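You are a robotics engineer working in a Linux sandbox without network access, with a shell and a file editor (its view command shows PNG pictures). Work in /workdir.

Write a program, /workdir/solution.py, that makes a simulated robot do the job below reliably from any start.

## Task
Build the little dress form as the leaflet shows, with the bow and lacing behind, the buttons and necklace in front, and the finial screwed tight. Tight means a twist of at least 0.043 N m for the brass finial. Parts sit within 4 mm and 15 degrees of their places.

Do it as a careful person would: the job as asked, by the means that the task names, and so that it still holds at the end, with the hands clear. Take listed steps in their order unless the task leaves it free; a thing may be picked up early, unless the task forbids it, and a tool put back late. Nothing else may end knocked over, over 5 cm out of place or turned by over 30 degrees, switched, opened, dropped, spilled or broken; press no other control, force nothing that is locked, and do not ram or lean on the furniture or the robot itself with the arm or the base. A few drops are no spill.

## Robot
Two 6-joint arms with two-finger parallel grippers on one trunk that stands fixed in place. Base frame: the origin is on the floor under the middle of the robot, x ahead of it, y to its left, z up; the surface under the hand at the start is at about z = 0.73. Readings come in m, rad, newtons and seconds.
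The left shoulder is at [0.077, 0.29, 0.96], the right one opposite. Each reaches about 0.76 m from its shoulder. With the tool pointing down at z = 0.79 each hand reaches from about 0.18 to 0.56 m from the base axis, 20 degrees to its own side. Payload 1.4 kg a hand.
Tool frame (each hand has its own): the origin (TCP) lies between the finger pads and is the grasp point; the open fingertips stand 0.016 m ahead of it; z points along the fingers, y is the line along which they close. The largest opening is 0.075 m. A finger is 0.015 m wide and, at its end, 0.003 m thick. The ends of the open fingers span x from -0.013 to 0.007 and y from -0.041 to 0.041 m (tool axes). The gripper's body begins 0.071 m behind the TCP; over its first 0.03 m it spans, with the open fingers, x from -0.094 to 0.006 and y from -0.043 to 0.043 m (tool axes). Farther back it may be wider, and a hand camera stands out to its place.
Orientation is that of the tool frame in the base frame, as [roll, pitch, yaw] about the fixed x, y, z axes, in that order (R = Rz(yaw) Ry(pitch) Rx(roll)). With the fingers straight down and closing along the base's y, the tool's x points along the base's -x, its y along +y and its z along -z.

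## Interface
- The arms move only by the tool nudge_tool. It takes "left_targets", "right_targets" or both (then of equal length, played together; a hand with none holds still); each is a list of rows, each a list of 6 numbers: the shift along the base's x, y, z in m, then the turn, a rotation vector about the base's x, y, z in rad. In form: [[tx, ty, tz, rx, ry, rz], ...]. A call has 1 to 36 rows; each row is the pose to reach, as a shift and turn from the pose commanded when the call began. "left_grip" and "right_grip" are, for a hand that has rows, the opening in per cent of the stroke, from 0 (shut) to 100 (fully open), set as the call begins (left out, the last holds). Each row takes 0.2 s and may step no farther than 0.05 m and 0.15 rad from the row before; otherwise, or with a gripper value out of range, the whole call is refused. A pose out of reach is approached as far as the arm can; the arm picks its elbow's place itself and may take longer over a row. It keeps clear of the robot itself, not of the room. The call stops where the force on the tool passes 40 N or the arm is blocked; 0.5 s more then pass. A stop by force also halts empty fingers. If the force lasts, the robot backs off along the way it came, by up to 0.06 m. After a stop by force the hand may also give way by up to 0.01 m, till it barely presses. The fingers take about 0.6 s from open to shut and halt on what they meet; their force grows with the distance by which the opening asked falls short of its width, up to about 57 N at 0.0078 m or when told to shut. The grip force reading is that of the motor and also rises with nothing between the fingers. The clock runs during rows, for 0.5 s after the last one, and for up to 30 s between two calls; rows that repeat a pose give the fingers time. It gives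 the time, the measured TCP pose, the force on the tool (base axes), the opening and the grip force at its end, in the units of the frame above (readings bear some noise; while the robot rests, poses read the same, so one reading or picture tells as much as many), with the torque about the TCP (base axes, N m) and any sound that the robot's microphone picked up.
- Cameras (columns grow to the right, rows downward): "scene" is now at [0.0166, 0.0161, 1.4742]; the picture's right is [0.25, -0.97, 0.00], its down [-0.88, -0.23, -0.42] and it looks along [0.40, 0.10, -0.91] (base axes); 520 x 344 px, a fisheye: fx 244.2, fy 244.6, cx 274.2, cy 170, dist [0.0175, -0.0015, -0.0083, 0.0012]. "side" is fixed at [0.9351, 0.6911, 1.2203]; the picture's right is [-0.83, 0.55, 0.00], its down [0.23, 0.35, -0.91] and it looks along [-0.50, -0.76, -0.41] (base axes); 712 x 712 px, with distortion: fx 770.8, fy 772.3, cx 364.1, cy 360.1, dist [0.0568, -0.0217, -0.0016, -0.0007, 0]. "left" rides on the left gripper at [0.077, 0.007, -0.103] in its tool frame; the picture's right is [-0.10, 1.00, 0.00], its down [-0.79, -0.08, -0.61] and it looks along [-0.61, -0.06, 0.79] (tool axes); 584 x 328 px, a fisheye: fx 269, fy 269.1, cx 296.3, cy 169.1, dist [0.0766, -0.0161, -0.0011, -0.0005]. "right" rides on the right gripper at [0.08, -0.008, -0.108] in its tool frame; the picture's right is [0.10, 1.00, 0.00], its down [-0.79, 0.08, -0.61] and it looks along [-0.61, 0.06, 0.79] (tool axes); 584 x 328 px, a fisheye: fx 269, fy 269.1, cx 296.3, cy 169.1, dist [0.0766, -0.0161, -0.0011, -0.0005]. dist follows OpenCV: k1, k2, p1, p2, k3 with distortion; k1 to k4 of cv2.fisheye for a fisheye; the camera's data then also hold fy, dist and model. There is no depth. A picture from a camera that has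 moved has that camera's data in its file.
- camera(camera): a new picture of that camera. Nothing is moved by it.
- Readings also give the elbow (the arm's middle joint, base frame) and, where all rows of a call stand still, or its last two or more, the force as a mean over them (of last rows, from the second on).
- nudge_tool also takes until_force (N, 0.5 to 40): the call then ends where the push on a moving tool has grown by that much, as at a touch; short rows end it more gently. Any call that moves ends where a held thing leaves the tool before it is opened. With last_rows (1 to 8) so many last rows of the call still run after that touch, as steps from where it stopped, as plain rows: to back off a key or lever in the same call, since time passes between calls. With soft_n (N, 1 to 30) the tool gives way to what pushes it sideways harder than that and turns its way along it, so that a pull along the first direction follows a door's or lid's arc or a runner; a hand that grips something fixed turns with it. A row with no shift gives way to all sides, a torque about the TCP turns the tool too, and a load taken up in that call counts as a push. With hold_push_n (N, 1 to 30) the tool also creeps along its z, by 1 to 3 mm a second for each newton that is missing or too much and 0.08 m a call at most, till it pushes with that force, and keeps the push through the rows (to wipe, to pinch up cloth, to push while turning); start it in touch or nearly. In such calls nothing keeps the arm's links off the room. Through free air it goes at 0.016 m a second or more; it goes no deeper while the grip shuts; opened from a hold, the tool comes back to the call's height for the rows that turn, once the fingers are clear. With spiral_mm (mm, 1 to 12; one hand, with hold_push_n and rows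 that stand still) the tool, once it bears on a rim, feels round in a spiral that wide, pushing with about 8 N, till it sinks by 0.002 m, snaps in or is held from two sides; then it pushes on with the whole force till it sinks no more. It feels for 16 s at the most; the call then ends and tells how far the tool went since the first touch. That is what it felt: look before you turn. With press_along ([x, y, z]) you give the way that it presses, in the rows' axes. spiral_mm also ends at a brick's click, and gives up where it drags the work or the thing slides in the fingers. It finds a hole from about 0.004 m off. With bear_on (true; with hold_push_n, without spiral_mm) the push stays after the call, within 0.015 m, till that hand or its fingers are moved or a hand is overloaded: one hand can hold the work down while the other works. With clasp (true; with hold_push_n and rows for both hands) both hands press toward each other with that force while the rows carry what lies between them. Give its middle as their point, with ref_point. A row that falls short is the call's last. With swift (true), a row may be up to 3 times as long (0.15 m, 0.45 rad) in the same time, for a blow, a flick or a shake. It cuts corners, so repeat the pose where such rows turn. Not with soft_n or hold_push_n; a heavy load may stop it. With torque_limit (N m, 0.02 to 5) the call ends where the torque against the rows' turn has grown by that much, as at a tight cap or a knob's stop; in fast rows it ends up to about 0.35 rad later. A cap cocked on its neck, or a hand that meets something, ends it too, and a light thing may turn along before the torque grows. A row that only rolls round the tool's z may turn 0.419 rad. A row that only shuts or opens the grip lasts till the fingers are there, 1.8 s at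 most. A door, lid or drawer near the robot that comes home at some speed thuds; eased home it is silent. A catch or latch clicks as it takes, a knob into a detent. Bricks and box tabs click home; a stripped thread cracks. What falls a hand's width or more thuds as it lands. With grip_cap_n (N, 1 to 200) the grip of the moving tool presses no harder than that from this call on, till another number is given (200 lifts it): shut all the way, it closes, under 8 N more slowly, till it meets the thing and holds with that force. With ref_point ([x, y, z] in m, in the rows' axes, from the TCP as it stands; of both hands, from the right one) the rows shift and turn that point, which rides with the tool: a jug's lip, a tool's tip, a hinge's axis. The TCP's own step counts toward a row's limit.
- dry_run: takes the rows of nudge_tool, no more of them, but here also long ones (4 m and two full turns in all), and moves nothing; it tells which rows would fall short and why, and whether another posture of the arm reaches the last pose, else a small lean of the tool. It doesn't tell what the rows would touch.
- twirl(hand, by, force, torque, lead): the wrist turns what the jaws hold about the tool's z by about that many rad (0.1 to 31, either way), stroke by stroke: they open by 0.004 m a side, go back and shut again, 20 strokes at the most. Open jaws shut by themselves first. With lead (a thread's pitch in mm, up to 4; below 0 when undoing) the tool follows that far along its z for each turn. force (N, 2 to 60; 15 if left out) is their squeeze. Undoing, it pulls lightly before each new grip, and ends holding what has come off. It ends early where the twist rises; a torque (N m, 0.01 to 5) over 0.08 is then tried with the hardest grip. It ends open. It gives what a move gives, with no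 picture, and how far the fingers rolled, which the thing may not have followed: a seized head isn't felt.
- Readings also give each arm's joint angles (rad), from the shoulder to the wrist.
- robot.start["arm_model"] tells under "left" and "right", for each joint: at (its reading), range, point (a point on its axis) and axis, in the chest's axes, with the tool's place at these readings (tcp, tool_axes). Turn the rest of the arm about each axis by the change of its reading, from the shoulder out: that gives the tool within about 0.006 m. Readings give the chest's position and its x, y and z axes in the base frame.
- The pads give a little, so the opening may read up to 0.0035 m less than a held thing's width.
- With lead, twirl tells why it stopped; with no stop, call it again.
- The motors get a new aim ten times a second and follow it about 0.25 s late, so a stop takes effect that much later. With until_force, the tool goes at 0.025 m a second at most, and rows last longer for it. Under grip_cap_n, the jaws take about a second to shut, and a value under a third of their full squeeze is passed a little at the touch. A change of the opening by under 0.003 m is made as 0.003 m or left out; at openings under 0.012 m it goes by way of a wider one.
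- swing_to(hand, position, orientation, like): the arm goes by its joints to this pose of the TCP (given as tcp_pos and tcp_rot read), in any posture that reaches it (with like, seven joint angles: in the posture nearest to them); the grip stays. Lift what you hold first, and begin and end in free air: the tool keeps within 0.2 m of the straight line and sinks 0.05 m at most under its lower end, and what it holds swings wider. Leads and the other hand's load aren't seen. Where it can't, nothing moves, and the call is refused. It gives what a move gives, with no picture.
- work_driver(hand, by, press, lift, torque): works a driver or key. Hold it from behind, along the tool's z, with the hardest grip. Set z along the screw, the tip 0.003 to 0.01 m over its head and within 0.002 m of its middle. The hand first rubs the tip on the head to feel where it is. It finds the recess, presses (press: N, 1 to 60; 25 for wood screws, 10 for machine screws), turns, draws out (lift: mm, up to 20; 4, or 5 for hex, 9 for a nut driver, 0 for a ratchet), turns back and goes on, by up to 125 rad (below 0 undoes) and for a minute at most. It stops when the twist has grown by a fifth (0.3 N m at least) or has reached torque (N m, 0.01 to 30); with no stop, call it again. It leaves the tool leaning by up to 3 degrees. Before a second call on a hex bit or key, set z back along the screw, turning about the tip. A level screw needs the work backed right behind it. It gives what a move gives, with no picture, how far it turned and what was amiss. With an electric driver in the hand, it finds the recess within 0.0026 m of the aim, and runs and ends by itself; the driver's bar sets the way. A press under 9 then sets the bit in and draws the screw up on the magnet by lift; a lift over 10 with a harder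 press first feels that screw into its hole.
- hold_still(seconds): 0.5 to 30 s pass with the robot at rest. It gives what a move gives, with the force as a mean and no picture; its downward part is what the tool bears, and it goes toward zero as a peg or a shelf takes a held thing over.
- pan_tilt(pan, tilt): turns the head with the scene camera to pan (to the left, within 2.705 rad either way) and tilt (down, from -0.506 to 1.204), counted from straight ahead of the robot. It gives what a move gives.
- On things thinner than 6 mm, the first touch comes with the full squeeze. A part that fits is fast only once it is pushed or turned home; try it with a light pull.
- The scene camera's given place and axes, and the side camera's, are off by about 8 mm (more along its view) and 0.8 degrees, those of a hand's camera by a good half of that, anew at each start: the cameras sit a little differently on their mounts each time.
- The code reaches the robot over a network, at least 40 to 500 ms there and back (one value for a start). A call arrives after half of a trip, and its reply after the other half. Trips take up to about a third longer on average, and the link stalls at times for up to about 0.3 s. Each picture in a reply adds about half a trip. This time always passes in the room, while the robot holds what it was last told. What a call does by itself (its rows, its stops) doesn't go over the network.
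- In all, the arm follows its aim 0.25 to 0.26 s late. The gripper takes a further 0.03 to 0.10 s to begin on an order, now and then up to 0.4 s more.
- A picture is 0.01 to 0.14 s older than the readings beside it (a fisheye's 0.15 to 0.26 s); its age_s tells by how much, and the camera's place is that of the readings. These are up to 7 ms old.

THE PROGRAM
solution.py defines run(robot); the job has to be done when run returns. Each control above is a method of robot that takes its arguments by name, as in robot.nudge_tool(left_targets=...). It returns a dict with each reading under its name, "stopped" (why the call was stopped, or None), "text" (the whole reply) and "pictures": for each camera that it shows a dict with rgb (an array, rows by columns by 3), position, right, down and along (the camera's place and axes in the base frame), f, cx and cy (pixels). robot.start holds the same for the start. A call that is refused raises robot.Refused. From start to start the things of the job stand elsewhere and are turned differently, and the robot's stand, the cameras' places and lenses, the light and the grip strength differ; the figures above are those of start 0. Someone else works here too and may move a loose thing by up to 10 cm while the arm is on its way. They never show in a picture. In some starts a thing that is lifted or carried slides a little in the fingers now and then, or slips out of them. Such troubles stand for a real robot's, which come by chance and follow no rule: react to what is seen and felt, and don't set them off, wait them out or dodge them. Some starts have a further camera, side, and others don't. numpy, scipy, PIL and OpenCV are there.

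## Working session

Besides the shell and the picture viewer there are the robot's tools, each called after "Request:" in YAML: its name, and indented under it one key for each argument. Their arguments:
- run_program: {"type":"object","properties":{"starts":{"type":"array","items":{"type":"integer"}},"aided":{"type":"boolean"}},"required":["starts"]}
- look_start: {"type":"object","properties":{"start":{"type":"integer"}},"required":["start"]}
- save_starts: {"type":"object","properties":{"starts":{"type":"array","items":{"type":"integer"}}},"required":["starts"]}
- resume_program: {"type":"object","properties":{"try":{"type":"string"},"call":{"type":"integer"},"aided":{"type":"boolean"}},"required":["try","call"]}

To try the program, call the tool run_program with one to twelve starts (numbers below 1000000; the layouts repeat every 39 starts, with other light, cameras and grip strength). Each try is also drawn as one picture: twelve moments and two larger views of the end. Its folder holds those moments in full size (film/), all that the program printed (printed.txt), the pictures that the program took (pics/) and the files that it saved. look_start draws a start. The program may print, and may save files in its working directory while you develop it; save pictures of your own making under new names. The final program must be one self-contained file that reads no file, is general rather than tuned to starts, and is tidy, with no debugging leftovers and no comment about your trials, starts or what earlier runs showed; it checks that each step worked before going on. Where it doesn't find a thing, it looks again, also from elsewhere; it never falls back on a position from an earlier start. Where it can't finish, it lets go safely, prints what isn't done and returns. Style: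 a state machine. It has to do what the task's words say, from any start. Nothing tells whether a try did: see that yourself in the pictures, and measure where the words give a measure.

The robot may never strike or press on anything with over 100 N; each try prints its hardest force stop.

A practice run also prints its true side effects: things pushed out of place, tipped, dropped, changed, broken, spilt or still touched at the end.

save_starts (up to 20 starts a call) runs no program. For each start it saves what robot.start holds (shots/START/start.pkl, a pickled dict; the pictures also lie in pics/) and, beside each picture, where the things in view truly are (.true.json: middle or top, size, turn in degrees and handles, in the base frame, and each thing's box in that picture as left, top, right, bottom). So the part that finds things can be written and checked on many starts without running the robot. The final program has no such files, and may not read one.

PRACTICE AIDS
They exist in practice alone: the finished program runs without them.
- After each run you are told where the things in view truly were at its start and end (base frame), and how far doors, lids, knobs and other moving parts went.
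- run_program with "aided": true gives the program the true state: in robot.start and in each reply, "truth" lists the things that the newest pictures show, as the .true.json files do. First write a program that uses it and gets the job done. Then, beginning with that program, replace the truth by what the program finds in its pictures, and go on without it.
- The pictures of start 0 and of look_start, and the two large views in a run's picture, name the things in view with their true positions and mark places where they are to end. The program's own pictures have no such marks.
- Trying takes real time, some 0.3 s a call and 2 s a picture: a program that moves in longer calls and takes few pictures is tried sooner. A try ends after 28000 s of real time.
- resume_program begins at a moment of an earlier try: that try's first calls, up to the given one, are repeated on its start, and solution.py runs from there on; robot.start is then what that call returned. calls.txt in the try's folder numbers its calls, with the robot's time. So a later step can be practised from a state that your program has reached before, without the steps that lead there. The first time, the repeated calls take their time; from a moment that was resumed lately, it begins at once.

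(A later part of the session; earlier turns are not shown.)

```bash
cd /workdir; cat src/80_plans.py
```

```text
# ---------------------------------------------------------------------------------------
# Grasps, and the choice of a move.
# ---------------------------------------------------------------------------------------

GRIP_POINT = np.array([0.0, 0.0, 11.5 * MM])
LIFT = 0.04
WORK_GAP = 4.5 * MM
ROUND_STEP = 15 * DEG
# At what height a part's body is gripped, and its width there, in mm.
BODY_GRIPS = {"column": (17, 26), "hip": (10, 57), "corset": (12, 36), "bust": (20, 56),
              "neck": (11, 22.5), "finial": (8.5, 17.5)}
# Over how many round steps the hand has to be able to turn a part at its seat.
SWEEP_STEPS = {"neck": 7, "finial": 8}
EASY_ENOUGH = 0.12
# The fingers may meet a peg this much askew, at the cost of that share of ease.
SKEWS = {way * skew * DEG: share for skew, share in ((0, 1.0), (10, 0.3), (20, 0.1), (30, 0.04))
         for way in (-1, 1)}
# The tilts of a hand that grasps from above; the flattest ones reach farthest.
TILTS = np.r_[-60:50:5, 50:66:1.5, 70] * DEG

# A way to hold a part: the least and most width that the shut fingers may read, their opening
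# before that, the turns about its axis that make no odds, and tool poses in its frame.
Hold = namedtuple("Hold", "name kind widths opening turns grasps")
Move = namedtuple("Move", "ease hold hand turn grasp spot")
BY_PEG, BY_BODY, ANYHOW = range(3)


def turns_by(step):
    return spin(np.arange(0, 2 * np.pi - 0.01, step))


def hold_on(name, kind, width, step, grasps):
    opening = min(width + (12 if name == "finial" else 19) * MM, STROKE)
    grasps, balls = grasps @ shift(-GRIP_POINT), hand_balls(opening)
    clear = (part_gap(name, np.eye(4), carry(grasps, balls[:, :3])) - balls[:, 3]).min(-1) > 0.5 * MM
    widths = width * np.array([0.5 if kind == BY_PEG else 0.8, 1.25]) + 1 * MM
    return Hold(name, kind, widths, opening, turns_by(2 * np.pi if name in FACED else step), grasps[clear])


def standing_hold(name):
    """From above, by the peg, or by the body of a part that has none."""
    headings, tilts = grid(np.arange(4 if name in FACED else 1) * np.pi / 2, TILTS)
    tools = tool_turn(headings, tilts)
    if name in ROUND:
        height, width = MM * np.array(BODY_GRIPS[name])
        grasps = shift(height * UP + 3 * MM * tools[:, :3, 2] * (1, 1, 0)) @ tools
        return hold_on(name, BY_BODY, width, ROUND_STEP, grasps)
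    by_tips = shift(np.outer(np.interp(tilts, [52 * DEG, 56 * DEG], [0, -2 * MM]), UP))
    grasps = shift((HEIGHT[name] + 8.6 * MM) * UP) @ tools @ by_tips
    return hold_on(name, BY_PEG, 2 * PEG[0] * MM, np.pi / 2, grasps)


def lying_hold(name):
    """Across the body, so that the hand can stand the part up; a finial also by its ends."""
    height, width = MM * np.array(BODY_GRIPS[name])
    tools = tool_turn(*grid([-np.pi / 2, np.pi / 2] if name in FACED else [0.0], np.arange(-120, 121, 7.5) * DEG))
    grasps = shift(height * UP) @ tools @ shift(4 * MM * (name in FACED) * UP)
    if name == "finial":
        by_ends = shift(HEIGHT[name] / 2 * UP) @ spin(np.array([-0.5, 0.5]) * np.pi, (1, 0, 0))
        grasps = np.concatenate([grasps, shift(4 * MM * UP) @ grasps[abs(grasps[:, 2, 2]) < 0.5], by_ends])
    return hold_on(name, BY_BODY, width, ROUND_STEP, grasps)


STANDING = {name: standing_hold(name) for name in ORDER}
LYING = {name: lying_hold(name) for name in BODY_GRIPS}


def any_hold(belief, name, random):
    """From any side through the middle of a part as it rests now; it may turn in the fingers."""
    frame, points = belief.value[name], SHAPES[name].edges[:, :3]
    middle = carry(frame, HEIGHT[name] / 2 * UP)
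    tools = shift(middle + 1 * MM * UP) @ tool_turn(*random.uniform((0, -30 * DEG), (2 * np.pi, 65 * DEG), (2000, 2)).T)
    grasps = invert(frame) @ tools @ shift(-GRIP_POINT)
    widths = 2 * abs(carry(invert(grasps), points)[..., 1]).max(-1)
    opening = min(np.median(widths) + 14 * MM, STROKE)
    least = 1.3 * SHAPES[name].rows[:2, 2].min()
    return Hold(name, ANYHOW, (least, opening - 3 * MM), opening, np.eye(4)[None], grasps[widths < opening - 7 * MM])


def raised(frame, height):
    return shift(height * UP) @ frame


def drawn_back(hold, tools, distance):
    """Where the hand comes from to take a part: from above, or else along its fingers."""
    return tools @ shift(-distance * UP) if hold.kind == ANYHOW else raised(tools, distance)


def below(name):
    return ORDER[ORDER.index(name) - 1]


def work_room(belief, hand, hold):
    close = built(belief) if hold.kind == ANYHOW else [below(hold.name)] if hold.name in ROUND else []
    return Room(belief, hand, hold.opening, close, without=[hold.name], other=False)


def ease_of(belief, hand, hold, tools):
    """From 0 (not at all) to 1: how well an arm can work at each tool pose and on its way there."""
    room = work_room(belief, hand, hold)
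    q, gaps = room.fits(tools, WORK_JOINT_ROOM)
    ease, free = np.zeros(gaps.shape), gaps > WORK_GAP
    tools = tools[free]
    q_above, gaps_above = room.fits(drawn_back(hold, tools, LIFT), WORK_JOINT_ROOM)
    joints = np.minimum(room.joint_room(q[free]), room.joint_room(q_above))
    tilt = np.arctan2(-tools[:, 2, 0], -tools[:, 2, 2])
    sightline = carry(tools, np.array([2.5 * GRIP_POINT, belief.value[hand + " camera"][:3, 3]]))
    blind = behind_chest(sightline[:, 0], sightline[:, 1])
    ease[free] = ((joints / 0.35).clip(0, 1) * ((gaps_above - WORK_GAP) / 0.02).clip(0, 1) * (1 - 0.8 * blind)
                  / (1 + ((tilt - 0.5) / 0.8) ** 2 + (tools[:, 2, 1] / 0.3) ** 2))
    for failure in belief.failures[hand]:
        off = gap(failure, tools)
        ease[free] *= 1 - 0.7 * np.exp(-(length(off[:, :3]) / 0.02) ** 2 - (length(off[:, 3:]) / 0.45) ** 2)
    return ease


def grasp_ease(belief, hand, hold, frames, wanted=True, sweep=1):
    """The ease of each wanted grasp on a part in each pose, and the turn that gives it."""
    wanted = np.broadcast_to(wanted, len(hold.grasps))
    table = np.zeros(frames.shape[:-2] + (len(hold.turns), len(wanted)))
    tools = frames[..., None, None, :, :] @ hold.turns[:, None] @ hold.grasps[wanted]
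    table[..., wanted] = ease_of(belief, hand, hold, tools)
    table = ndimage.minimum_filter1d(table, sweep, axis=-2, mode="wrap")
    return table.max(-2), hold.turns[table.argmax(-2)]


def pick_ease(belief, hand, hold):
    """Like grasp_ease, for a part where it is now; a loose peg turns to fit the fingers."""
    skews = SKEWS if hold.kind == BY_PEG else {0: 1.0}
    askew = spin(np.array(list(skews), float))
    ease, turns = grasp_ease(belief, hand, hold, belief.place(hold.name) @ askew)
    ease = ease * np.array(list(skews.values()))[:, None]
    best = ease.argmax(0)
    return ease.max(0), askew[best] @ turns[best, np.arange(len(best))]


def is_built(belief, name):
    return name in belief.value and belief.root(name) == "foot"


def built(belief):
    return [name for name in ORDER if is_built(belief, name)]


def seat_of(belief, name):
    """Where a part belongs: upright on the one below it, turned like that one and the foot."""
    under = belief.place(below(name))
    yaw = yaw_of(under) + np.clip(wrap(yaw_of(belief.place("foot")) - yaw_of(under)), -2 * DEG, 2 * DEG)
    return shift(carry(under, HEIGHT[below(name)] * UP)) @ spin(yaw)


def built_up_to(belief, name):
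    """A copy of the belief in which it is this part's turn."""
    future = belief.copy()
    for each in ORDER[len(built(belief)):ORDER.index(name)]:
        future.put(each, shift(HEIGHT[below(each)] * UP), np.zeros(6), below(each))
    return future


def seat_ease(future, hand, name):
    return grasp_ease(future, hand, STANDING[name], seat_of(future, name), sweep=SWEEP_STEPS.get(name, 1))[0]


def way_out(belief, name):
    """The level shift that a part on the board needs before it can be lifted past the built hoops."""
    away = (carry(belief.place(name), HEIGHT[name] / 2 * UP) - belief.place("foot")[:3, 3]) * (1, 1, 0)
    if not is_built(belief, "large hoop") or belief.value[name][2, 3] > PART_TOP:
        return np.zeros(3)
    return unit(away) * max(RADIUS["large hoop"] + RADIUS[name] + 8 * MM - length(away), 0.0)


def best_move(moves):
    move = max(moves, key=lambda each: each.ease, default=None)
    return move if move and move.ease > 0 else None


def direct_move(belief, name):
    """The best way to take a part straight to its seat when it is its turn, or None."""
    future, hold, moves = built_up_to(belief, name), STANDING[name], []
    if way_out(future, name).any() or is_lying(belief.value[name]) or belief.value[name][2, 3] > PART_TOP:
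        return None
    for hand in SIDE:
        here, turns = pick_ease(future, hand, hold)
        ease = here * seat_ease(future, hand, name)
        best = ease.argmax()
        moves.append(Move(ease[best], hold, hand, turns[best], hold.grasps[best], None))
    return best_move(moves)


def free_spots(belief, name, count, random):
    """Upright poses on the board, within reach and with room round them, turned at random."""
    half = BAIZE_HALF - RADIUS[name] - 5 * MM
    x, y, yaw = random.uniform(np.r_[-half, 0], np.r_[half, 2 * np.pi], (12 * count, 3)).T
    spots = belief.place("board") @ shift(np.c_[x, y, 0 * x]) @ spin(yaw)
    places = spots[:, :3, 3]
    free = np.min([length((places - arm_base(side))[:, :2]) for side in SIDE.values()], 0) < 0.62
    for other in belief.parts():
        if other != name:
            size = RADIUS["large hoop"] + 0.015 if other == "foot" else RADIUS[other]
            free &= length((places - belief.place(other)[:3, 3])[:, :2]) > size + RADIUS[name] + 0.02
    return spots[free][:count]


def leaning_poses(name):
    """Poses on the edge of its underside from which a part drops upright when it is let go."""
    depth = SHAPES[name].rows[0, 2]
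    leans = np.arctan2(2 * depth, HEIGHT[name]) * np.array([-0.55, -0.28, 0, 0.28, 0.55])
    frames = spin(leans, (1, 0, 0))
    return shift(np.outer(-carry(frames, SHAPES[name].edges[:, :3])[..., 2].min(-1), UP)) @ frames


def onward_ease(belief, name, spots):
    """How easily a part could be taken to its seat from each of some spots."""
    future, ease = built_up_to(belief, name), np.zeros(len(spots))
    for hand in SIDE:
        seat = seat_ease(future, hand, name)
        there = grasp_ease(future, hand, STANDING[name], spots, seat > 0.5 * seat.max())[0]
        ease = np.maximum(ease, (there * seat).max(-1))
    return ease


def move_to(belief, hold, spots, worth):
    """The best move that takes a part to one of some spots, each of which has a worth; or None."""
    moves = []
    for hand in SIDE if worth.any() else ():
        here, turns = pick_ease(belief, hand, hold)
        wanted = here > np.sort(np.r_[here, np.zeros(200)])[-200]
        there, spot_turns = grasp_ease(belief, hand, hold, spots, wanted)
        ease = here * there * worth[:, None]
        spot, best = np.unravel_index(ease.argmax(), ease.shape)
        moves.append(Move(ease[spot, best], hold, hand, turns[best], hold.grasps[best],
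                          spots[spot] @ spot_turns[spot, best]))
    return best_move(moves)


def halt_worth(belief, hold, halts, spots, worth):
    """How well a part could be taken from each of some halts to the spots, by way of others if need be."""
    tables = [(grasp_ease(belief, hand, hold, halts)[0],
               (grasp_ease(belief, hand, hold, spots)[0] * worth[:, None]).max(0)) for hand in SIDE]
    worth = np.zeros(len(halts))
    for _ in range(3):
        worth = np.max([(ease * np.maximum(onward, 0.3 * (ease * worth[:, None]).max(0))).max(1)
                        for ease, onward in tables], 0)
    return worth


def staging_move(belief, name, random):
    """The best way to put a part where it can be taken to its seat from, or else halfway there."""
    frame = belief.value[name]
    lying = is_lying(frame)
    hold = (LYING if lying else STANDING)[name]
    count = 100 if len(hold.turns) > 4 else 600
    spots = free_spots(belief, name, count * (1 + 2 * (lying and name in FACED)), random)
    worth = onward_ease(belief, name, spots)
    spots, worth = spots[worth > 2 * EASY_ENOUGH], worth[worth > 2 * EASY_ENOUGH]
    if lying:
        spots = spots @ random.choice(leaning_poses(name), len(spots))
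    move = move_to(belief, hold, spots, worth)
    if move or not len(spots):
        return move
    halts = free_spots(belief, name, 2 * count, random)
    unturned = np.arange(len(halts)) % 2 == 0
    if lying:
        lowest = carry(frame, SHAPES[name].edges[:, :3])[:, 2].min()
        rest = shift(-np.r_[carry(frame, HEIGHT[name] / 2 * UP)[:2], lowest]) @ frame
        halts = halts @ np.where(unturned[:, None, None], rest, random.choice(LYING_POSES[name], len(halts)))
    worth = halt_worth(belief, hold, halts, spots, worth)
    move = move_to(belief, hold, halts, worth)
    if move or name in CAGES:
        return move
    return move_to(belief, any_hold(belief, name, random), halts[unturned], worth[unturned])


def spot_aside(belief, hand, hold, unsure, random):
    """Where the hand can best put down its part, away from some places in doubt, or None."""
    name = hold.name
    spots = free_spots(belief, name, 400, random)
    worth = 0.1 + (onward_ease(belief, name, spots) if built(belief) else np.zeros(len(spots)))
    for place in unsure:
        worth *= (length(spots[:, :3, 3] - place) / (0.15 + RADIUS[name])).clip(0, 1) ** 8
    if hold is not STANDING[name]:
        rests = np.concatenate([leaning_poses(name), LYING_POSES[name]])
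        spots = spots @ random.choice(rests, len(spots)) @ random.choice(LYING[name].turns, len(spots))
        worth = np.where(is_lying(spots), 0.02, worth)
    worth = worth * ease_of(belief, hand, hold, spots @ invert(belief.value[name]))
    return spots[worth.argmax()] if worth.any() else None


def next_move(belief, random):
    """Puts awkward parts right while the form is still low, and else fetches the next one."""
    for name in reversed(ORDER[len(built(belief)):]):
        direct = direct_move(belief, name)
        if not direct or direct.ease < EASY_ENOUGH:
            staged = staging_move(belief, name, random)
            if staged and not (direct and (direct.ease > 0.7 * staged.ease or staged.hold.kind == ANYHOW)):
                return staged
    return direct
```

```bash
cd /workdir; cat src/85_handling.py
```

```text
# ---------------------------------------------------------------------------------------
# Picking a part up, putting it down, and fitting it on the form.
# ---------------------------------------------------------------------------------------

# Turns of a part that make it look much the same from afar.
LOOK_ALIKES = {name: [spin(np.pi)] for name in FACED} | {
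    "column": [spin(-30 * DEG), spin(30 * DEG)], "finial": [shift(HEIGHT["finial"] * UP) @ spin(np.pi, (1, 0, 0))]}
SEATED = sigmas(0.4, 0.15, 0.4, 30)
THREAD_LENGTH = 6 * MM
# What the fingers read when they are shut squarely on a peg.
PEG_READING = 8.1 * MM


class Lost(Setback):
    """A part has to be looked for again."""

    def __init__(self, name, why="isn't where it was expected"):
        super().__init__(f"the {name} {why}")
        self.name = name


def is_seen(name, views):
    return any(name in view.seen and view.seen[name].support > 0.6 for view in views)


def least_support(name, views):
    """How well the least sure of the views that should show a part bears its pose out."""
    return min((view.seen[name].support for view in views if name in view.seen and view.seen[name].points > 14),
               default=1.0)


def allow_slide(belief, name, factor):
    belief.loosen(name, factor * np.array([MM, 0, MM, 0.3 * DEG, 2.5 * DEG, 0.3 * DEG]), GRIP_POINT)


def home_of(belief, name):
    """The pose of a built part on the one below it, if it sits right."""
    return raised(spin(yaw_of(belief.value[name])), HEIGHT[below(name)])


def loosen_form(belief, factor):
    """Allows for the built parts having shifted within their play; it takes more to shift the foot."""
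    for name in built(belief)[:len(ORDER) - 1]:
        sigma = factor * sigmas(0.03, 0, 0, 0.03) if name == "foot" else sigmas(0.1, 0, 0.15, 0.7)
        belief.loosen(name, factor * sigma)


def release_form(belief):
    """A form that is let go stands straight again under its own weight."""
    for name in built(belief)[1:]:
        belief.fade(name, home_of(belief, name), np.array([0.7, 0.7, 1.0, 0.4, 0.4, 1.0]))
    loosen_form(belief, 1.0)


def fit_again(belief, name, views):
    """Fits a part anew with more doubt if a view doesn't bear it out; keeps what fits better."""
    for factor in (4, 10):
        before = least_support(name, views)
        if before > 0.6:
            return
        trial, names = belief.copy(), [name]
        if belief.parent[name] in SIDE:
            allow_slide(trial, name, factor)
        elif belief.parent[name] in ORDER:
            loosen_form(trial, factor)
            names = built(belief)
        else:
            trial.loosen(name, factor * sigmas(1, 0, 0, 0 if name == "neck" else 1.5))
        again = [copy.copy(view) for view in views]
        for view in again:
            view.seen = view.seen | fit_edges(trial, view, names)
        if least_support(name, again) > max(before + 0.15, 0.7):
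            belief.restore(trial)
            views[:] = again


def confirm(belief, name, views):
    """Makes sure that some views show a part, unless it is hidden in all, and that they agree with the loads."""
    for each in dict.fromkeys([name, *filter(None, (belief.held(view.hand) for view in views))]):
        fit_again(belief, each, views)
    if any(name in view.seen for view in views) and not is_seen(name, views):
        raise Lost(name)
    return views


def look_at(rig, name, eyes):
    return confirm(rig.belief, name, [rig.look(hand) for hand in eyes])


def reconsider(belief, name, view):
    """Takes another pose for a loose part if a close view bears it out clearly better."""
    def refitted(turn):
        trial = belief.copy()
        trial.put(name, belief.value[name] @ turn, sigmas(2.5, 1.5, 6, 0 if name == "neck" else 8), "board")
        seen = fit_edges(trial, view, [name])
        return seen[name].closeness if name in seen else 0.0, trial

    if name not in view.seen:
        return False
    now, (closeness, trial) = view.seen[name], refitted(np.eye(4))
    best = trial if now.support < 0.75 and closeness > max(now.closeness + 0.1, 0.45) else None
    least = max(now.closeness, closeness, 0.35) + 0.14
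    for turn in LOOK_ALIKES.get(name, []) if name != "finial" or is_lying(belief.value[name]) else []:
        closeness, trial = refitted(turn)
        if closeness > least:
            best, least = trial, closeness
    if best:
        belief.restore(best)
    return best is not None


def miss_of(belief, hand, tool):
    """By how much the grip point is off where it would be at a tool pose."""
    return carry(belief.place(hand), GRIP_POINT) - carry(tool, GRIP_POINT)


def begin_work(rig, hand, tool):
    """Notes at which tool pose a hand is going to work, and parks the other arm unless it is well clear."""
    belief, rig.work = rig.belief, {hand: tool}
    own = placed_balls(belief, hand, belief.solve(hand, raised(tool, LIFT / 2)))
    if not (ball_gap(own[:, :3], placed_balls(belief, OTHER[hand])) - own[:, 3]).min() > 0.07:
        rig.park(OTHER[hand])


def close_on(rig, hand, hold):
    """Shuts the fingers on a part; on a round body gently at first, lest it shoot out of them."""
    least, most = hold.widths
    for opening in [0.0] if hold.kind == BY_PEG else [least - 1 * MM, 0.0]:
        rig.grip(hand, opening)
        if not least < rig.width(hand) < most:
            let_go(rig, hand, hold)
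            raise Setback(f"the fingers missed the {hold.name}")


def peg_skew(rig, move):
    """How far askew the peg has stayed in the shut fingers, by their width.

    The column's turn hardly shows, so its peg may prove to have been taken by the corners.
    """
    planned, name = wrap(yaw_of(move.turn), np.pi / 2), move.hold.name
    felt = np.arcsin(np.clip((rig.width(move.hand) / PEG_READING) ** 2 - 1, 0, 1)) / 2
    if name == "column" and felt > abs(planned) + 15 * DEG:
        let_go(rig, move.hand, move.hold)
        rig.belief.value[name] = rig.belief.value[name] @ spin(np.pi / 4)
        raise Setback("the column is turned otherwise than was thought")
    return np.clip(planned, -felt, felt)


def let_go(rig, hand, hold):
    rig.grip(hand, hold.opening)
    if rig.width(hand) < hold.opening - 4 * MM:
        rig.grip(hand, hold.opening)


def back_off(rig, hand, margin):
    """Opens a hand that shouldn't hold anything, and lifts it if something is within the margin."""
    belief = rig.belief
    if not belief.held(hand) and (rig.holds(hand) or rig.width(hand) < 0.02):
        rig.grip(hand, max(rig.width(hand) + 12 * MM, 0.03))
    room, above = Room(belief, hand), raised(belief.place(hand), LIFT)
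    now = room.gaps(belief.joints(hand))
    if now < margin and room.fits(above, 0.0)[1] > min(now, TRAVEL_GAP):
        rig.glide(hand, above)


def pick(rig, move):
    """Takes a part and lifts it."""
    belief, hold, name, hand = rig.belief, move.hold, move.hold.name, move.hand

    def tool(distance=0.0):
        return drawn_back(hold, belief.place(name) @ move.turn @ move.grasp, distance)

    begin_work(rig, hand, tool())
    rig.travel(hand, belief.solve(hand, tool(LIFT)), hold.opening)
    belief.loosen(name, sigmas(1.5, 0, 0, 3))
    for distance in (0.014, 0.0):
        view = rig.look(hand)
        if reconsider(belief, name, view):
            raise Setback(f"the {name} lies otherwise than was thought")
        confirm(belief, name, [view])
        if not work_room(belief, hand, hold).fits(tool(), 0.02)[1] > WORK_GAP - 2 * MM:
            raise Setback(f"the {name} needs another grasp")
        rig.glide(hand, tool(distance))
    for _ in range(3):
        look_at(rig, name, [hand])
        if length(miss_of(belief, hand, tool())) < 1.2 * MM:
            break
        rig.glide(hand, tool())
    close_on(rig, hand, hold)
    clear = shift(way_out(belief, name)) @ belief.place(hand)
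    askew = peg_skew(rig, move) if hold.kind == BY_PEG else 0.0
    belief.put(name, invert(move.grasp) @ spin(-askew), np.zeros(6), hand)
    belief.loosen(name, np.array([1.2 * MM, 0.3 * MM, 1.2 * MM, 0.7 * DEG, 2 * DEG, 0.7 * DEG]), GRIP_POINT)
    belief.loosen_turn(name, abs(askew) / 3)
    if hold.kind == ANYHOW:
        belief.loosen_along(name, np.r_[0, 0, 0, 10 * DEG * clear[2, :3]])
    rig.glide(hand, raised(clear, 5 * MM), drawn_back(hold, clear, LIFT), speed=0.012)
    sees_load(rig, hand, [hand])
    back_off(rig, hand, 0.0)


def sees_load(rig, hand, eyes):
    """Finds out how the held part sits in the fingers, where it may have slid; tells if that shows."""
    belief, name = rig.belief, rig.belief.held(hand)
    if not rig.holds(hand):
        raise Lost(name)
    allow_slide(belief, name, 1.5)
    views = [rig.look(eye) for eye in eyes]
    fit_again(belief, name, views)
    return is_seen(name, views)


def check_load(rig, hand, eyes):
    if not sees_load(rig, hand, eyes):
        raise Setback(f"the {rig.belief.held(hand)} has slid in the fingers")


def put_down(rig, move):
    """Sets the held part on the board, at the move's spot."""
    belief, hold, name, hand = rig.belief, move.hold, move.hold.name, move.hand
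    spot = invert(belief.place("board")) @ move.spot

    def tool():
        return belief.place("board") @ spot @ invert(belief.value[name])

    begin_work(rig, hand, tool())
    rig.travel(hand, belief.solve(hand, drawn_back(hold, tool(), LIFT)))
    leeway = 0.3 * MM if sees_load(rig, hand, [hand]) else 3 * MM
    rig.glide(hand, raised(tool(), 8 * MM), speed=0.012)
    rig.look(hand)
    rig.glide(hand, raised(tool(), leeway), speed=0.004)
    let_go(rig, hand, hold)
    if is_lying(spot):
        belief.put(name, spot, sigmas(3, 0.5, 2, 8), "board")
    else:
        rest = shift(spot[:3, 3] * (1, 1, 0)) @ spin(yaw_of(spot))
        belief.put(name, rest, sigmas(1.5 + 10 * lean_of(spot), 0.2, 0.2, 0 if name in ROUND else 3), "board")
    rig.glide(hand, drawn_back(hold, belief.place(hand), LIFT), speed=0.012)
    look_at(rig, name, [hand])


def socket_yaw(belief, view):
    """How the square hole in the neck's underside is turned, and how clearly it shows."""
    along, way = grid(np.linspace(-0.8, 0.8, 5), np.arange(4) * np.pi / 2)
    square = carry(spin(way), np.c_[0 * way + 1, along, 0 * way][:, None])[:, 0]
    x, y = grid(*[np.arange(-10, 10, 0.4) * MM] * 2)
    places = belief.place("neck") @ shift(np.c_[x, y, 0 * x])
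    reds = np.log(cv2.GaussianBlur(view.image[..., 0], (0, 0), 0.6) + 5)
    yaws, scores = np.arange(-45, 45, 1.5) * DEG, []
    view.aim(belief)
    for yaw in yaws:
        inner, outer = (sample(reds, view.pixels(carry(places @ spin(yaw), half * MM * square))) for half in (4, 5.9))
        scores.append(((outer - inner).mean(-1) - (outer - inner).std(-1)).max())
    return np.angle(np.sum(np.square(scores) ** 2 * np.exp(4j * yaws))) / 4, np.ptp(scores)


def show_socket(rig, hand):
    """Holds the neck's underside to the other hand's camera to learn how it is turned."""
    belief, eye = rig.belief, OTHER[hand]
    for _ in range(3):
        x, y, z, swing, tilt = rig.random.uniform(
            (0.25, -0.2, 0.85, -1.7, 1.2), (0.5, 0.2, 1.05, 0.0, 2.0), (1500, 5)).T
        tools = shift(np.c_[x, y, z]) @ tool_turn(SIDE[hand] * swing, tilt)
        rig.park(eye)
        q, gaps = Room(belief, hand).fits(tools, 0.2)
        necks = tools @ belief.value["neck"]
        wanted = unit(arm_base(SIDE[eye]) + [0.3, 0.0, 0.0] - necks[:, :3, 3])
        rig.travel(hand, q[np.argmax(gaps.clip(None, 0.06) * (1 - dot(necks[:, :3, 2], wanted)))])
        neck = belief.place("neck")
        if watch(rig, eye, carry(neck, 6 * MM * np.array([(1, 0, -1), (-1, 0, -1), (0, 1, -1), (0, -1, -1)])),
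                 lambda rays: (-rays @ neck[:3, 2]).clip(0) ** 4):
            check_load(rig, hand, [hand])
            yaw, clearness = socket_yaw(belief, rig.picture(eye))
            if clearness > 0.15:
                belief.value["neck"] = belief.value["neck"] @ spin(yaw)
                return
    raise Setback("the neck's socket can't be made out")


def turn_for_seat(belief, hand, name):
    """Of the held part's like turns, takes the one that is easiest at its seat."""
    turns = turns_by(np.pi / 2) if name == "neck" else STANDING[name].turns
    tools = seat_of(belief, name) @ turns @ invert(belief.value[name])
    ease = ease_of(belief, hand, STANDING[name], tools)
    if name == "finial":
        ease = np.min([np.roll(ease, steps) for steps in range(SWEEP_STEPS[name])], 0)
    belief.value[name] = belief.value[name] @ invert(turns[ease.argmax()])
    return ease.max() > 0


def watch_seat(rig, hand, name):
    """The hands whose cameras see a seat, once the other one has been brought to look at it."""
    belief, seat = rig.belief, seat_of(rig.belief, name)
    tool = seat @ invert(belief.value[name])
    points = carry(seat, np.array([(0, 0, -0.012), (0, 0, 0.0), (0, 0, 0.012 if name in ROUND else 0.035)]))

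    def liking(rays):
        past_finger = (1 + rays @ unit(np.cross(tool[:3, 1], UP))) ** 2 if name in ROUND else 1.0
        return past_finger * (0.25 + (rays @ tool[:3, 1]) ** 2) / (1 + ((rays[:, 2] - 0.25) / 0.35) ** 2)

    clear_of = belief.solve(hand, raised(tool, 14 * MM))
    return [hand, OTHER[hand]] if watch(rig, OTHER[hand], points, liking, [clear_of]) else [hand]


def line_up(rig, hand, lenient):
    """Brings the held part just over the peg or stud that it goes on; gives the cameras in use.

    Unless lenient, a small part has to show well to the other hand's camera too.
    """
    belief, name = rig.belief, rig.belief.held(hand)
    hover = 3.5 * MM + (8 * MM if name == "finial" else PEG_RISE)

    def tool(height):
        return raised(seat_of(belief, name), height) @ invert(belief.value[name])

    begin_work(rig, hand, tool(0.0))
    rig.travel(hand, belief.solve(hand, tool(LIFT)))
    eyes = watch_seat(rig, hand, name)
    check_load(rig, hand, eyes)
    for attempt in range(6):
        rig.glide(hand, tool(hover), speed=0.008 if attempt == 0 else 0.003)
        if not rig.holds(hand):
            raise Lost(name)
        allow_slide(belief, name, 0.4)
        views = look_at(rig, below(name), eyes)
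        miss = gap(raised(seat_of(belief, name), hover), belief.place(name))
        sure = is_seen(name, views) and (attempt > 2 or least_support(name, views) > 0.6)
        if name in ROUND and not lenient:
            sure = sure and all(name in view.seen and view.seen[name].support > 0.68 for view in views[1:])
        if sure and length(miss[:2]) < (0.7 + 0.15 * attempt) * MM and length(miss[3:]) < 2 * DEG:
            return eyes
    raise Setback(f"the {name} can't be lined up")


def lower(rig, hand, height):
    """Lowers the held part to a height over its seat, and checks that nothing is in its way."""
    belief, name = rig.belief, rig.belief.held(hand)
    tool = raised(seat_of(belief, name), height) @ invert(belief.value[name])
    rig.glide(hand, tool, speed=0.003)
    if 2 * MM < miss_of(belief, hand, tool)[2] < 4 * MM:
        rig.glide(hand, tool, speed=0.003)
    if miss_of(belief, hand, tool)[2] > 2.5 * MM or not rig.holds(hand):
        raise Setback(f"the {name} doesn't go on")


def fit(rig, hand, lenient):
    """Puts the held part on its peg and checks that it has gone home."""
    belief, name = rig.belief, rig.belief.held(hand)
    eyes = line_up(rig, hand, lenient)
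    lower(rig, hand, 6 * MM)
    lower(rig, hand, 0.7 * MM)
    let_go(rig, hand, STANDING[name])
    release_form(belief)
    turn = spin(yaw_of(invert(belief.place(below(name))) @ belief.place(name)))
    belief.put(name, raised(turn, HEIGHT[below(name)]), sigmas(0.6, 1.5, 1.5, 0 if name == "neck" else 2),
               below(name))
    rig.glide(hand, raised(belief.place(hand), LIFT), speed=0.008)
    look_at(rig, name, eyes)
    check_home(belief, name)


def check_home(belief, name):
    """A part that doesn't sit right down on the one below it counts as loose."""
    home = home_of(belief, name)
    off = gap(home, belief.value[name])
    if off[2] > 2 * MM + THREAD_LENGTH * (name == "finial") or length(off[3:5]) > 5 * DEG:
        belief.hand_over(name, "board")
        raise Setback(f"the {name} hasn't gone home")
    if name == "finial":
        put_on_stud(belief, off[2])
    else:
        belief.pin(name, home, SEATED)


def put_on_stud(belief, thread_left):
    belief.put("finial", shift((HEIGHT["neck"] + thread_left) * UP), sigmas(0, 0.5, 0, 0), "neck")


def find_on_form(rig, name):
    """Looks from several sides for a missing part at or over its seat; tells if it is there."""
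    belief, eyes = rig.belief, free_hands(rig.belief)
    points = carry(seat_of(belief, name), np.outer([-0.02, HEIGHT[name] + 0.02], UP))
    for attempt in range(3):
        hand, side = eyes[attempt % len(eyes)], spin(2.1 * attempt)[0, :3]
        watch(rig, hand, points, lambda rays: (1.2 + rays @ side) ** 2 / (1 + ((rays[:, 2] - 0.35) / 0.3) ** 2))
        view, trials = rig.look(hand), []
        for rise in np.linspace(0, PEG_RISE, 3):
            trial = belief.copy()
            loosen_form(trial, 3)
            trial.put(name, shift((HEIGHT[below(name)] + rise) * UP),
                      sigmas(1 + 200 * rise, 2, 2 + 400 * rise, 0 if name in ROUND else 6), below(name))
            seen = fit_edges(trial, view, built(trial)).get(name)
            if seen and seen.points > 20 and seen.support > 0.7 and seen.closeness > 0.45:
                trials.append((seen.closeness, trial))
        if trials:
            belief.restore(max(trials, key=lambda each: each[0])[1])
            return True
    return False
```

```bash
cd /workdir; cat src/90_builder.py src/70_rig.py src/60_room.py
```

```text
# ---------------------------------------------------------------------------------------
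# The state machine.
# ---------------------------------------------------------------------------------------

MOST_STEPS, MOST_SETBACKS, MOST_SURVEYS, MOST_RETRIES, MOST_TURNS, MOST_SETTLINGS = 180, 25, 4, 2, 10, 3
SETBACKS_A_SURVEY = 5


class Builder:
    """Each state takes one step, checks it and returns the next state; None ends the job."""

    def __init__(self, robot):
        self.robot, self.rig = robot, Rig(robot)
        self.belief = self.rig.belief
        self.move = self.sweep = self.setback = None
        self.last_places = []
        self.setbacks = self.surveys = self.retries = self.settlings = 0
        self.tumbled, self.tight, self.turns = False, False, 0.0

    def run(self):
        state = self.find_board
        for _ in range(MOST_STEPS):
            try:
                state = state()
            except Setback as setback:
                print(f"Setback: {setback}.")
                self.setback, self.setbacks = setback, self.setbacks + 1
                state = self.recover if self.setbacks <= MOST_SETBACKS else None
            if state is None:
                break
        self.finish()

    def find_board(self):
        rig, belief = self.rig, self.belief
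        for pan, tilt in ((-0.15, 1.0), (0.25, 1.1), (-0.4, 0.85)):
            self.robot.pan_tilt(pan=pan, tilt=tilt)
            if find_board(belief, rig.picture("scene")) or "board" in belief.value:
                for hand in SIDE:
                    rig.park(hand)
                    rig.grip(hand, STROKE)
                if find_board(belief, rig.picture("scene")):
                    return self.survey
        print("The board can't be found.")
        return None

    def survey(self):
        """Looks over the whole board, which also shows the arms' errors."""
        if self.surveys == MOST_SURVEYS:
            print("Not found: " + ", ".join(name for name in ORDER if name not in self.belief.value) + ".")
            return None
        self.surveys += 1
        views = survey(self.rig, work_top(self.belief, 0.03), 10)
        if calibrate(self.belief, views) < SUPPORT_NEEDED and not self.belief.parts():
            return self.find_board
        return self.take_in(views)

    def search(self):
        """Looks for a missing part round the place where it was last."""
        points = work_top(self.belief, 0.02)
        points = points[length((points - self.last_places.pop())[:, :2]) < 0.13]
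        return self.take_in(survey(self.rig, points, 4))

    def take_in(self, views):
        belief = self.belief
        forget_unseen(belief, views)
        had_foot = "foot" in belief.value
        Search(belief, views).find(self.tumbled, 0.5 - 0.05 * max(self.surveys - 1, 0))
        self.tumbled = True
        for view in views:
            track(belief, view)
        if "foot" in belief.value and not had_foot:
            foot = belief.value["foot"]
            belief.value["foot"] = foot @ spin(wrap(yaw_of(foot), np.pi / 2) - yaw_of(foot))
        return self.examine if self.surveys > 1 else self.decide

    def decide(self):
        belief, self.rig.work = self.belief, {}
        whole = len(belief.parts()) == len(ORDER)
        if len(free_hands(belief)) < len(SIDE):
            self.retries += 1
            return self.fit if whole and self.move.spot is None and self.retries <= MOST_RETRIES else self.put_aside
        if not whole:
            return self.search if self.last_places else self.survey
        self.surveys, self.last_places = 0, []
        if is_built(belief, "finial"):
            return self.inspect if self.tight else self.take_finial
        self.move = next_move(belief, self.rig.random)
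        if self.move is None:
            raise Lost(ORDER[len(built(belief))], "is out of reach as it seems to lie")
        return self.fetch

    def fetch(self):
        self.retries = 0
        pick(self.rig, self.move)
        return self.fit if self.move.spot is None else self.stage

    def stage(self):
        put_down(self.rig, self.move)
        return self.decide

    def put_aside(self):
        """Frees the hand of a part that can't go on the way it is held."""
        spot = spot_aside(self.belief, self.move.hand, self.move.hold, self.last_places, self.rig.random)
        if spot is None:
            raise Setback(f"there is no place for the {self.move.hold.name}")
        self.move = self.move._replace(spot=spot)
        return self.stage()

    def fit(self):
        hand, name, lenient = self.move.hand, self.move.hold.name, self.retries == MOST_RETRIES
        if name == "neck":
            show_socket(self.rig, hand)
        if not turn_for_seat(self.belief, hand, name):
            return self.put_aside
        if name == "finial":
            self.sweep, self.turns = start_thread(self.rig, hand, lenient), 0.0
            return self.screw
        fit(self.rig, hand, lenient)
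        return self.decide

    def take_finial(self):
        self.sweep = Sweep(self.rig)
        self.sweep.come(0.0)
        self.sweep.take(0.0)
        return self.screw

    def screw(self):
        self.turns += self.sweep.span / (2 * np.pi)
        left = min(THREAD_LENGTH - PITCH * self.turns, thread_left(self.belief) - 0.25 * MM)
        self.tight = stroke(self.sweep, careful=left < 0.45 * MM)
        if self.tight or self.turns > MOST_TURNS:
            self.sweep.leave()
            return self.inspect
        self.sweep.take(0.0)
        return self.screw

    def inspect(self):
        """Looks with both hands whether the form stands straight and untwisted."""
        rig, belief = self.rig, self.belief
        self.sweep = Sweep(rig)
        self.sweep.hover(0.0)
        if read_twist(rig, OTHER[self.sweep.hand]) is None:
            raise Setback("the hoops can't be made out")
        look_at(rig, "finial", [self.sweep.hand])
        return self.straighten if faults_of(belief, 2.5 * MM) and self.settlings < MOST_SETTLINGS else None

    def straighten(self):
        settle(self.sweep, yaw_of(invert(self.belief.place("foot")) @ self.belief.place("neck")))
        self.settlings += 1
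        return self.inspect

    def recover(self):
        """Forgets what is no longer known after a setback, and gets the hands clear."""
        rig, belief = self.rig, self.belief
        while rig.work:
            hand, tool = rig.work.popitem()
            belief.failures[hand] += (tool,)
        lost = {self.setback.name} if isinstance(self.setback, Lost) else set()
        lost |= {belief.held(hand) for hand in SIDE if belief.held(hand) and not rig.holds(hand)}
        for name in lost:
            self.last_places.append(belief.place(name)[:3, 3])
            belief.forget(name)
        for hand in SIDE:
            back_off(rig, hand, LIFT if lost else TRAVEL_GAP)
        for hand in free_hands(belief):
            rig.park(hand, make_way=False)
        if lost:
            foot = belief.place("foot")[:3, 3] if "foot" in belief.value else np.inf
            return self.examine if length((self.last_places[-1] - foot)[:2]) < 0.03 else self.decide
        if self.setbacks % SETBACKS_A_SURVEY or len(free_hands(belief)) < len(SIDE):
            return self.decide
        loosen_form(belief, 4)
        return self.survey

    def examine(self):
        """Looks whether the next part, if it is missing, is on the form after all."""
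        name = next(iter(empty_seats(self.belief)), None)
        if name is None or not find_on_form(self.rig, name):
            return self.decide
        check_home(self.belief, name)
        return self.examine

    def finish(self):
        """Puts down what is still held, takes the hands clear and says what isn't done."""
        belief = self.belief
        steps = [self.put_aside] * (len(free_hands(belief)) < len(SIDE))
        steps += [lambda hand=hand: self.rig.park(hand) for hand in SIDE if "board" in belief.value]
        for step in steps:
            try:
                step()
            except Setback as setback:
                print(f"Setback: {setback}.")
        undone = [f"the {name} isn't fitted" for name in ORDER[1:] if not is_built(belief, name)]
        undone = undone or faults_of(belief, 4 * MM) + ["the finial isn't tight"] * (not self.tight)
        print("Not done: " + "; ".join(undone) + "." if undone else "The dress form is built.")


def run(robot):
    Builder(robot).run()
# ---------------------------------------------------------------------------------------
# The robot's controls, in terms of true poses.
# ---------------------------------------------------------------------------------------

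class Setback(Exception):
    """A step didn't come out as it should."""


ROWS_A_CALL, ROW_SHIFT, ROW_TURN = 36, 0.049, 0.148
HELD_BACK = 6 * DEG
PARKED = {hand: inverse(side, shift([0.22, 0.4 * side, 1.02]) @ tool_turn(0.35 * side, 0.2))
          for hand, side in SIDE.items()}


def paced(side, path, speeds):
    """The rows of a path whose steps may be taken at these speeds (m a row), eased in and out."""
    tools = forward(side, path).tool
    marks = carry(tools, np.array([(0, 0, 0.016), (0.09, 0, -0.11), (-0.06, 0, -0.17)]))
    went, turned = length(np.diff(marks, axis=0)).max(-1), length(gap(tools[:-1], tools[1:])[:, 3:])
    along = np.cumsum(went) - went / 2
    ends = np.minimum(along, went.sum() - along)
    speeds = np.minimum(speeds, np.sqrt(0.02 * (ends + MM)))
    speeds = np.sqrt(np.min(speeds**2 + 0.02 * abs(along[:, None] - along), 1))
    time = np.r_[0, np.cumsum(np.maximum(went / speeds, turned / 0.13) + 1e-9)]
    ticks = np.linspace(0, time[-1], 2 + int(time[-1]))[1:]
    return np.stack([np.interp(ticks, time, angles) for angles in path.T], -1)


def sense_after(sense, steps):
    """On which side of their play the joints lie after each of some steps."""
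    senses = []
    for step in steps:
        sense = np.clip(sense + step / 0.004, -1, 1)
        senses.append(sense)
    return np.array(senses)


class Rig:
    def __init__(self, robot):
        self.robot, self.belief, self.reading = robot, Belief(), robot.start
        self.aims, self.blank, self.work, self.random = {}, {}, {}, np.random.default_rng(0)
        for hand, side in SIDE.items():
            posture = Posture(self.angles(hand), np.zeros(6), self.width(hand))
            self.belief.move_arm(hand, posture)
            self.aims[hand] = forward(side, posture.q).tool
        for hand in SIDE:
            self.blank[hand] = View(hand, robot.start["pictures"][hand], self.belief.posture)
            self.blank[hand].aim(self.belief)

    def angles(self, hand):
        return np.array(self.reading[f"{hand}_joint angles"])[JOINTS_READ]

    def width(self, hand):
        return self.reading[f"{hand}_width"]

    def holds(self, hand):
        return self.width(hand) > 4.5 * MM and self.reading[f"{hand}_finger_force"] > 12

    def picture(self, source):
        picture = self.robot.camera(camera=source)["pictures"][source]
        if source not in SIDE:
            axes = np.stack([picture[key] for key in ("right", "down", "along")], -1)
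            self.belief.put("scene camera", pose(rot(rotvec(axes)), picture["position"]),
                            sigmas(8, 12, 0.8, 0.8))
        return View(source, picture, self.belief.posture)

    def look(self, hand, skip=()):
        """Takes a picture and corrects the belief by it."""
        view = self.picture(hand)
        view.seen = track(self.belief, view, skip)
        return view

    def command(self, hand, tools, opening=None, trail=None):
        """One call that takes the tool, as the robot reckons it, through some poses."""
        first = gap(self.aims[hand], tools[0])
        if length(first[:3]) > ROW_SHIFT or length(first[3:]) > ROW_TURN:
            self.command(hand, tool_line(self.aims[hand], tools[0], 0.02))
        orders = {f"{hand}_targets": gap(self.aims[hand], tools).tolist()}
        if opening is not None:
            orders[f"{hand}_grip"] = float(np.clip(100 * opening / STROKE, 0, 100))
        try:
            self.reading = self.robot.nudge_tool(**orders)
        except self.robot.Refused as refusal:
            raise Setback(f"a move was refused: {refusal}") from refusal
        for each, before in list(self.belief.posture.items()):
            q = self.angles(each)
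            steps = [q - before.q]
            if each == hand and trail is not None and len(trail) > 3 and not self.reading["stopped"]:
                steps = np.diff(np.vstack([before.q, trail]), axis=0) + (q - trail[-1]) / len(trail)
            self.belief.move_arm(each, Posture(q, sense_after(before.sense, steps)[-1], self.width(each)))
        self.aims[hand] = tools[-1]
        if self.reading["stopped"] or "out of reach" in self.reading["text"]:
            self.aims[hand] = forward(SIDE[hand], self.angles(hand)).tool
            raise Setback(f"the {hand} arm stopped: {self.reading['stopped'] or 'out of reach'}")
        if trail is not None and abs(self.angles(hand) - trail[-1]).max() > HELD_BACK:
            raise Setback(f"the {hand} arm is held back")

    def make_up(self, hand, share):
        """Lets the next move make up for a share of what the arm has stayed behind its aim."""
        now = forward(SIDE[hand], self.angles(hand)).tool
        self.aims[hand] = nudged(self.aims[hand], share * gap(self.aims[hand], now))

    def follow(self, hand, path, speeds, opening=None, rest=1):
        """Moves an arm along true joint angles, from where it is, and lets it come to rest."""
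        side, now = SIDE[hand], self.belief.posture[hand]
        rows = paced(side, path, np.broadcast_to(speeds, len(path))[1:])
        senses = sense_after(now.sense, np.diff(np.vstack([path[0], rows]), axis=0))
        read = rows - self.belief.joint_error(hand, rows, senses, abs(rows - path[0]))
        read = np.vstack([read] + [read[-1:]] * rest)
        for part in np.array_split(read, -(-len(read) // ROWS_A_CALL)):
            self.command(hand, forward(side, part).tool, opening, part)

    def travel(self, hand, goal, opening=None, margin=TRAVEL_GAP):
        """Takes an arm to these joint angles on a free way, with the other one out of it."""
        width = max(self.width(hand), opening or 0)
        room = Room(self.belief, hand, width)
        path = room.path(goal, margin) if room.gaps(goal) > 0 else None
        if path is None:
            self.park(OTHER[hand], make_way=False)
            room = Room(self.belief, hand, width)
            path = room.path(goal, margin) if room.gaps(goal) > -STACK_PADDING else None
        if path is None:
            raise Setback(f"the {hand} arm has no free way")
        self.follow(hand, path, np.clip(0.9 * room.gaps(path), 0.008, 0.045), opening)
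        self.make_up(hand, 0.5)

    def glide(self, hand, *tools, speed=0.008, opening=None, rest=1):
        """Moves the tool in straight lines through some true poses."""
        corners = [self.belief.place(hand), *tools]
        line = np.concatenate([tool_line(a, b) for a, b in zip(corners, corners[1:])])
        path = np.vstack([self.belief.joints(hand), self.belief.solve(hand, line)])
        if not np.all(joint_room(path) > -0.05):
            raise Setback(f"the {hand} arm can't reach")
        self.make_up(hand, 0.9 * np.exp(-len(line) / 6))
        self.follow(hand, path, speed, opening, rest)

    def grip(self, hand, opening):
        self.command(hand, self.aims[hand][None], opening)

    def is_parked(self, hand):
        return abs(self.belief.joints(hand) - PARKED[hand]).max() < 0.15

    def park(self, hand, make_way=True):
        if self.is_parked(hand):
            return
        if make_way or Room(self.belief, hand).path(PARKED[hand]) is not None:
            self.travel(hand, PARKED[hand])


# ---------------------------------------------------------------------------------------
# The room, as far as a moving hand has to keep clear of it, and paths through it.
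# ---------------------------------------------------------------------------------------

LEAFLET_HALF, LEAFLET_FOOT, LEAFLET_TOP = 0.28, np.array([0.17, -0.009]), np.array([0.3, 0.26])
PART_TOP = 0.047
CLOSE_WORK = 4 * MM
TRAVEL_GAP = 14 * MM
STACK_PADDING = 6 * MM
WORK_JOINT_ROOM = 0.08
JOINT_REACH = np.array([0.45, 0.45, 0.45, 0.3, 0.22, 0.12])


def distance_chart(shape):
    """The distance from a part, by height (from -0.1 m) and radius, in cells of half a mm."""
    z, r = np.mgrid[-200:300, :340] * 0.5 * MM
    radius = np.interp(z, shape.rows[:, 0], shape.rows[:, 1:3].max(1) + abs(shape.rows[:, 3]) / 2)
    points = shape.edges[:, :3]
    corners = np.c_[length(points[:, :2]), points[:, 2]][points[:, 2] <= shape.body_height]
    filled = ((r <= radius) & (z >= 0) & (z <= shape.rows[-1, 0])).astype(np.uint8)
    if WIRE in shape.edges[:, 12]:
        hull = cv2.convexHull((np.vstack([corners, corners * (0, 1)]) / (0.5 * MM) + (0, 200)).astype(np.int32))
        cv2.fillConvexPoly(filled, hull, 1)
    outside, inside = (ndimage.distance_transform_edt(mask) for mask in (1 - filled, filled))
    return ((outside - inside) * 0.5 * MM).astype(np.float32)


def part_balls(name):
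    """Balls that fill a part, in its own frame."""
    height, radius = HEIGHT[name], RADIUS[name]
    size = min(radius, height / 2) + 2 * MM
    ring = radius - size + 3 * MM
    angle = np.linspace(0, 2 * np.pi, 1 + int(2 * np.pi * ring / size), endpoint=False)
    levels = [height / 2] if 2 * size > height else [size - 3 * MM, height - size + 3 * MM]
    return np.array([(r * np.cos(a), r * np.sin(a), z, size) for z in levels
                     for r, a in [(0, 0)] + [(ring, a) for a in angle if ring > 4 * MM]])


CHARTS = {name: distance_chart(SHAPES[name]) for name in ORDER}
PART_BALLS = {name: part_balls(name) for name in ORDER}


def moved_balls(frame, balls):
    return np.c_[carry(frame, balls[:, :3]), balls[:, 3]]


def box_gap(points, middle, half):
    beyond = abs(points - middle) - half
    return length(beyond.clip(0)) + beyond.max(-1).clip(None, 0)


def part_gap(name, frame, points):
    local = carry(invert(frame), points)
    return sample(CHARTS[name], np.stack([length(local[..., :2]), local[..., 2] + 0.1], -1) / (0.5 * MM))


def ball_gap(points, balls):
    squares = dot(points, points)[..., None] - 2 * points @ balls[:, :3].T + dot(balls[:, :3], balls[:, :3])
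    return (np.sqrt(squares.clip(0)) - balls[:, 3]).min(-1)


def empty_seats(belief):
    """Where on the form the next parts would be, as far as they are missing."""
    stack, seats = built(belief), {}
    for name in takewhile(lambda name: name not in belief.value, ORDER[len(stack):] if stack else ()):
        seats[name] = raised(seats[below(name)] if seats else belief.place(stack[-1]), HEIGHT[below(name)])
    return seats


class Room:
    """The obstacles of one arm.

    Its fingers and its load may come CLOSE_WORK nearer to the board and to the parts named in
    close; other built parts get a wider berth.  As long as a part is missing, an empty hand
    keeps above all that could be that part, and clear of its seat.
    """

    def __init__(self, belief, hand, width=None, close=(), without=(), other=True):
        self.belief, self.hand, self.close = belief, hand, close
        self.to_board = invert(belief.place("board"))
        self.riders = hand_balls(belief.posture[hand].width if width is None else width)
        held = belief.held(hand)
        if held and held not in without:
            self.riders = np.vstack([self.riders, moved_balls(belief.value[held], PART_BALLS[held])])
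        self.frames = {name: belief.place(name) for name in belief.parts()
                       if name != held and name not in without} | empty_seats(belief)
        self.floor = 0.0 if held or len(belief.parts()) == len(ORDER) else PART_TOP
        self.balls = placed_balls(belief, OTHER[hand]) if other else None

    def gaps(self, q):
        """How far the arm is from the nearest obstacle, for any stack of joint angles."""
        centres, radii = arm_balls(SIDE[self.hand], q, self.riders)
        centres = centres + self.belief.arm_shift(self.hand)
        allowed = np.zeros(len(radii))
        allowed[:2 * len(FINGER_BALLS)] = CLOSE_WORK
        allowed[2 * len(FINGER_BALLS) + len(HAND_BALLS):len(self.riders)] = 3 * CLOSE_WORK
        local = carry(self.to_board, centres)
        half = np.r_[BOARD_HALF, BOARD_THICKNESS]
        ground = np.minimum(local[..., 2] + BOARD_THICKNESS, box_gap(local, -BOARD_THICKNESS * UP, half))
        face = unit(LEAFLET_TOP - LEAFLET_FOOT)[::-1] * (-1, 1)
        leaflet = np.max([(local[..., 1:] - LEAFLET_FOOT) @ face, abs(local[..., 0]) - LEAFLET_HALF,
                          local[..., 2] - LEAFLET_TOP[1]], 0)
        gaps = [ground - self.floor + allowed, leaflet, box_gap(centres, CHEST_MIDDLE, CHEST_HALF),
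                length(centres[..., :2]) - 0.09]
        if self.balls is not None:
            gaps.append(ball_gap(centres, self.balls) - 0.015)
        for name, frame in self.frames.items():
            padding = STACK_PADDING if self.belief.parent.get(name) in ORDER else 0.0
            gaps.append(part_gap(name, frame, centres) + (allowed if name in self.close else -padding))
        return (np.min(gaps, 0) - radii).min(-1)

    def joint_room(self, q):
        return joint_room(q - self.belief.value[self.hand][:6])

    def fits(self, tools, joint_margin):
        """The joint angles for each tool pose, and its gap to the obstacles (-1 out of reach)."""
        q = self.belief.solve(self.hand, tools)
        gaps, reached = np.full(q.shape[:-1], -1.0), self.joint_room(q) > joint_margin
        if reached.any():
            gaps[reached] = np.concatenate([self.gaps(part) for part in np.array_split(
                q[reached], 1 + reached.sum() // 300)])
        return q, gaps

    def path(self, goal, margin=TRAVEL_GAP):
        """Joint angles at close steps on a short free way to the goal, or None."""
        start = self.belief.joints(self.hand)
        ends = np.array([start, goal])
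        end_gaps = self.gaps(ends)

        def free(q):
            away = length((q[:, None] - ends) * JOINT_REACH)
            return self.gaps(q) > np.minimum((end_gaps - 1 * MM + 0.1 * away).min(-1), margin)

        nodes = np.vstack([ends, self._waypoints(ends)])
        nodes = nodes[np.r_[True, True, free(nodes[2:])]]
        costs = length((nodes[:, None] - nodes) * JOINT_REACH) + 0.02
        checked = set()
        for _ in range(400):
            before = csgraph.dijkstra(costs, indices=1, return_predecessors=True)[1]
            route = [0]
            while route[-1] > 1 or len(route) == 1:
                route.append(before[route[-1]])
            if route[-1] < 0:
                break
            for a, b in zip(route, route[1:]):
                if (a, b) not in checked and not free(joint_line(nodes[a], nodes[b], 0.012)).all():
                    costs[a, b] = costs[b, a] = 0
                    break
                checked.add((a, b))
            else:
                legs = [joint_line(nodes[a], nodes[b], 0.004) for a, b in zip(route, route[1:])]
                return np.vstack([start] + legs)
        return None

    def _waypoints(self, ends):
        tools = shift(self.belief.arm_shift(self.hand)) @ forward(SIDE[self.hand], ends).tool
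        raised = [shift(rise * UP) @ tools @ shift(-back * UP)
                  for rise, back in ((0.03, 0), (0.07, 0), (0.03, 0.05), (0.1, 0.06), (0, 0.1))]
        random = np.random.default_rng(0)
        between = ends[0] + random.random((90, 1)) * (ends[1] - ends[0])
        between += random.random((90, 1)) * (0.35 * random.normal(size=(90, 6)) - [0, 0.55, 0.1, -0.2, 0, 0])
        nodes = np.vstack([self.belief.solve(self.hand, np.concatenate(raised)), between])
        return nodes[self.joint_room(nodes) > WORK_JOINT_ROOM]


def joint_line(start, end, step):
    count = 1 + int(length((end - start) * JOINT_REACH) / step)
    return start + np.arange(1, count + 1)[:, None] / count * (end - start)


def tool_line(start, end, step=2 * MM):
    """Poses at close steps from one to the other, the first left out."""
    change = gap(start, end)
    count = 1 + int(max(length(change[:3]), 0.15 * length(change[3:])) / step)
    return nudged(start, np.arange(1, count + 1)[:, None] / count * change)
```

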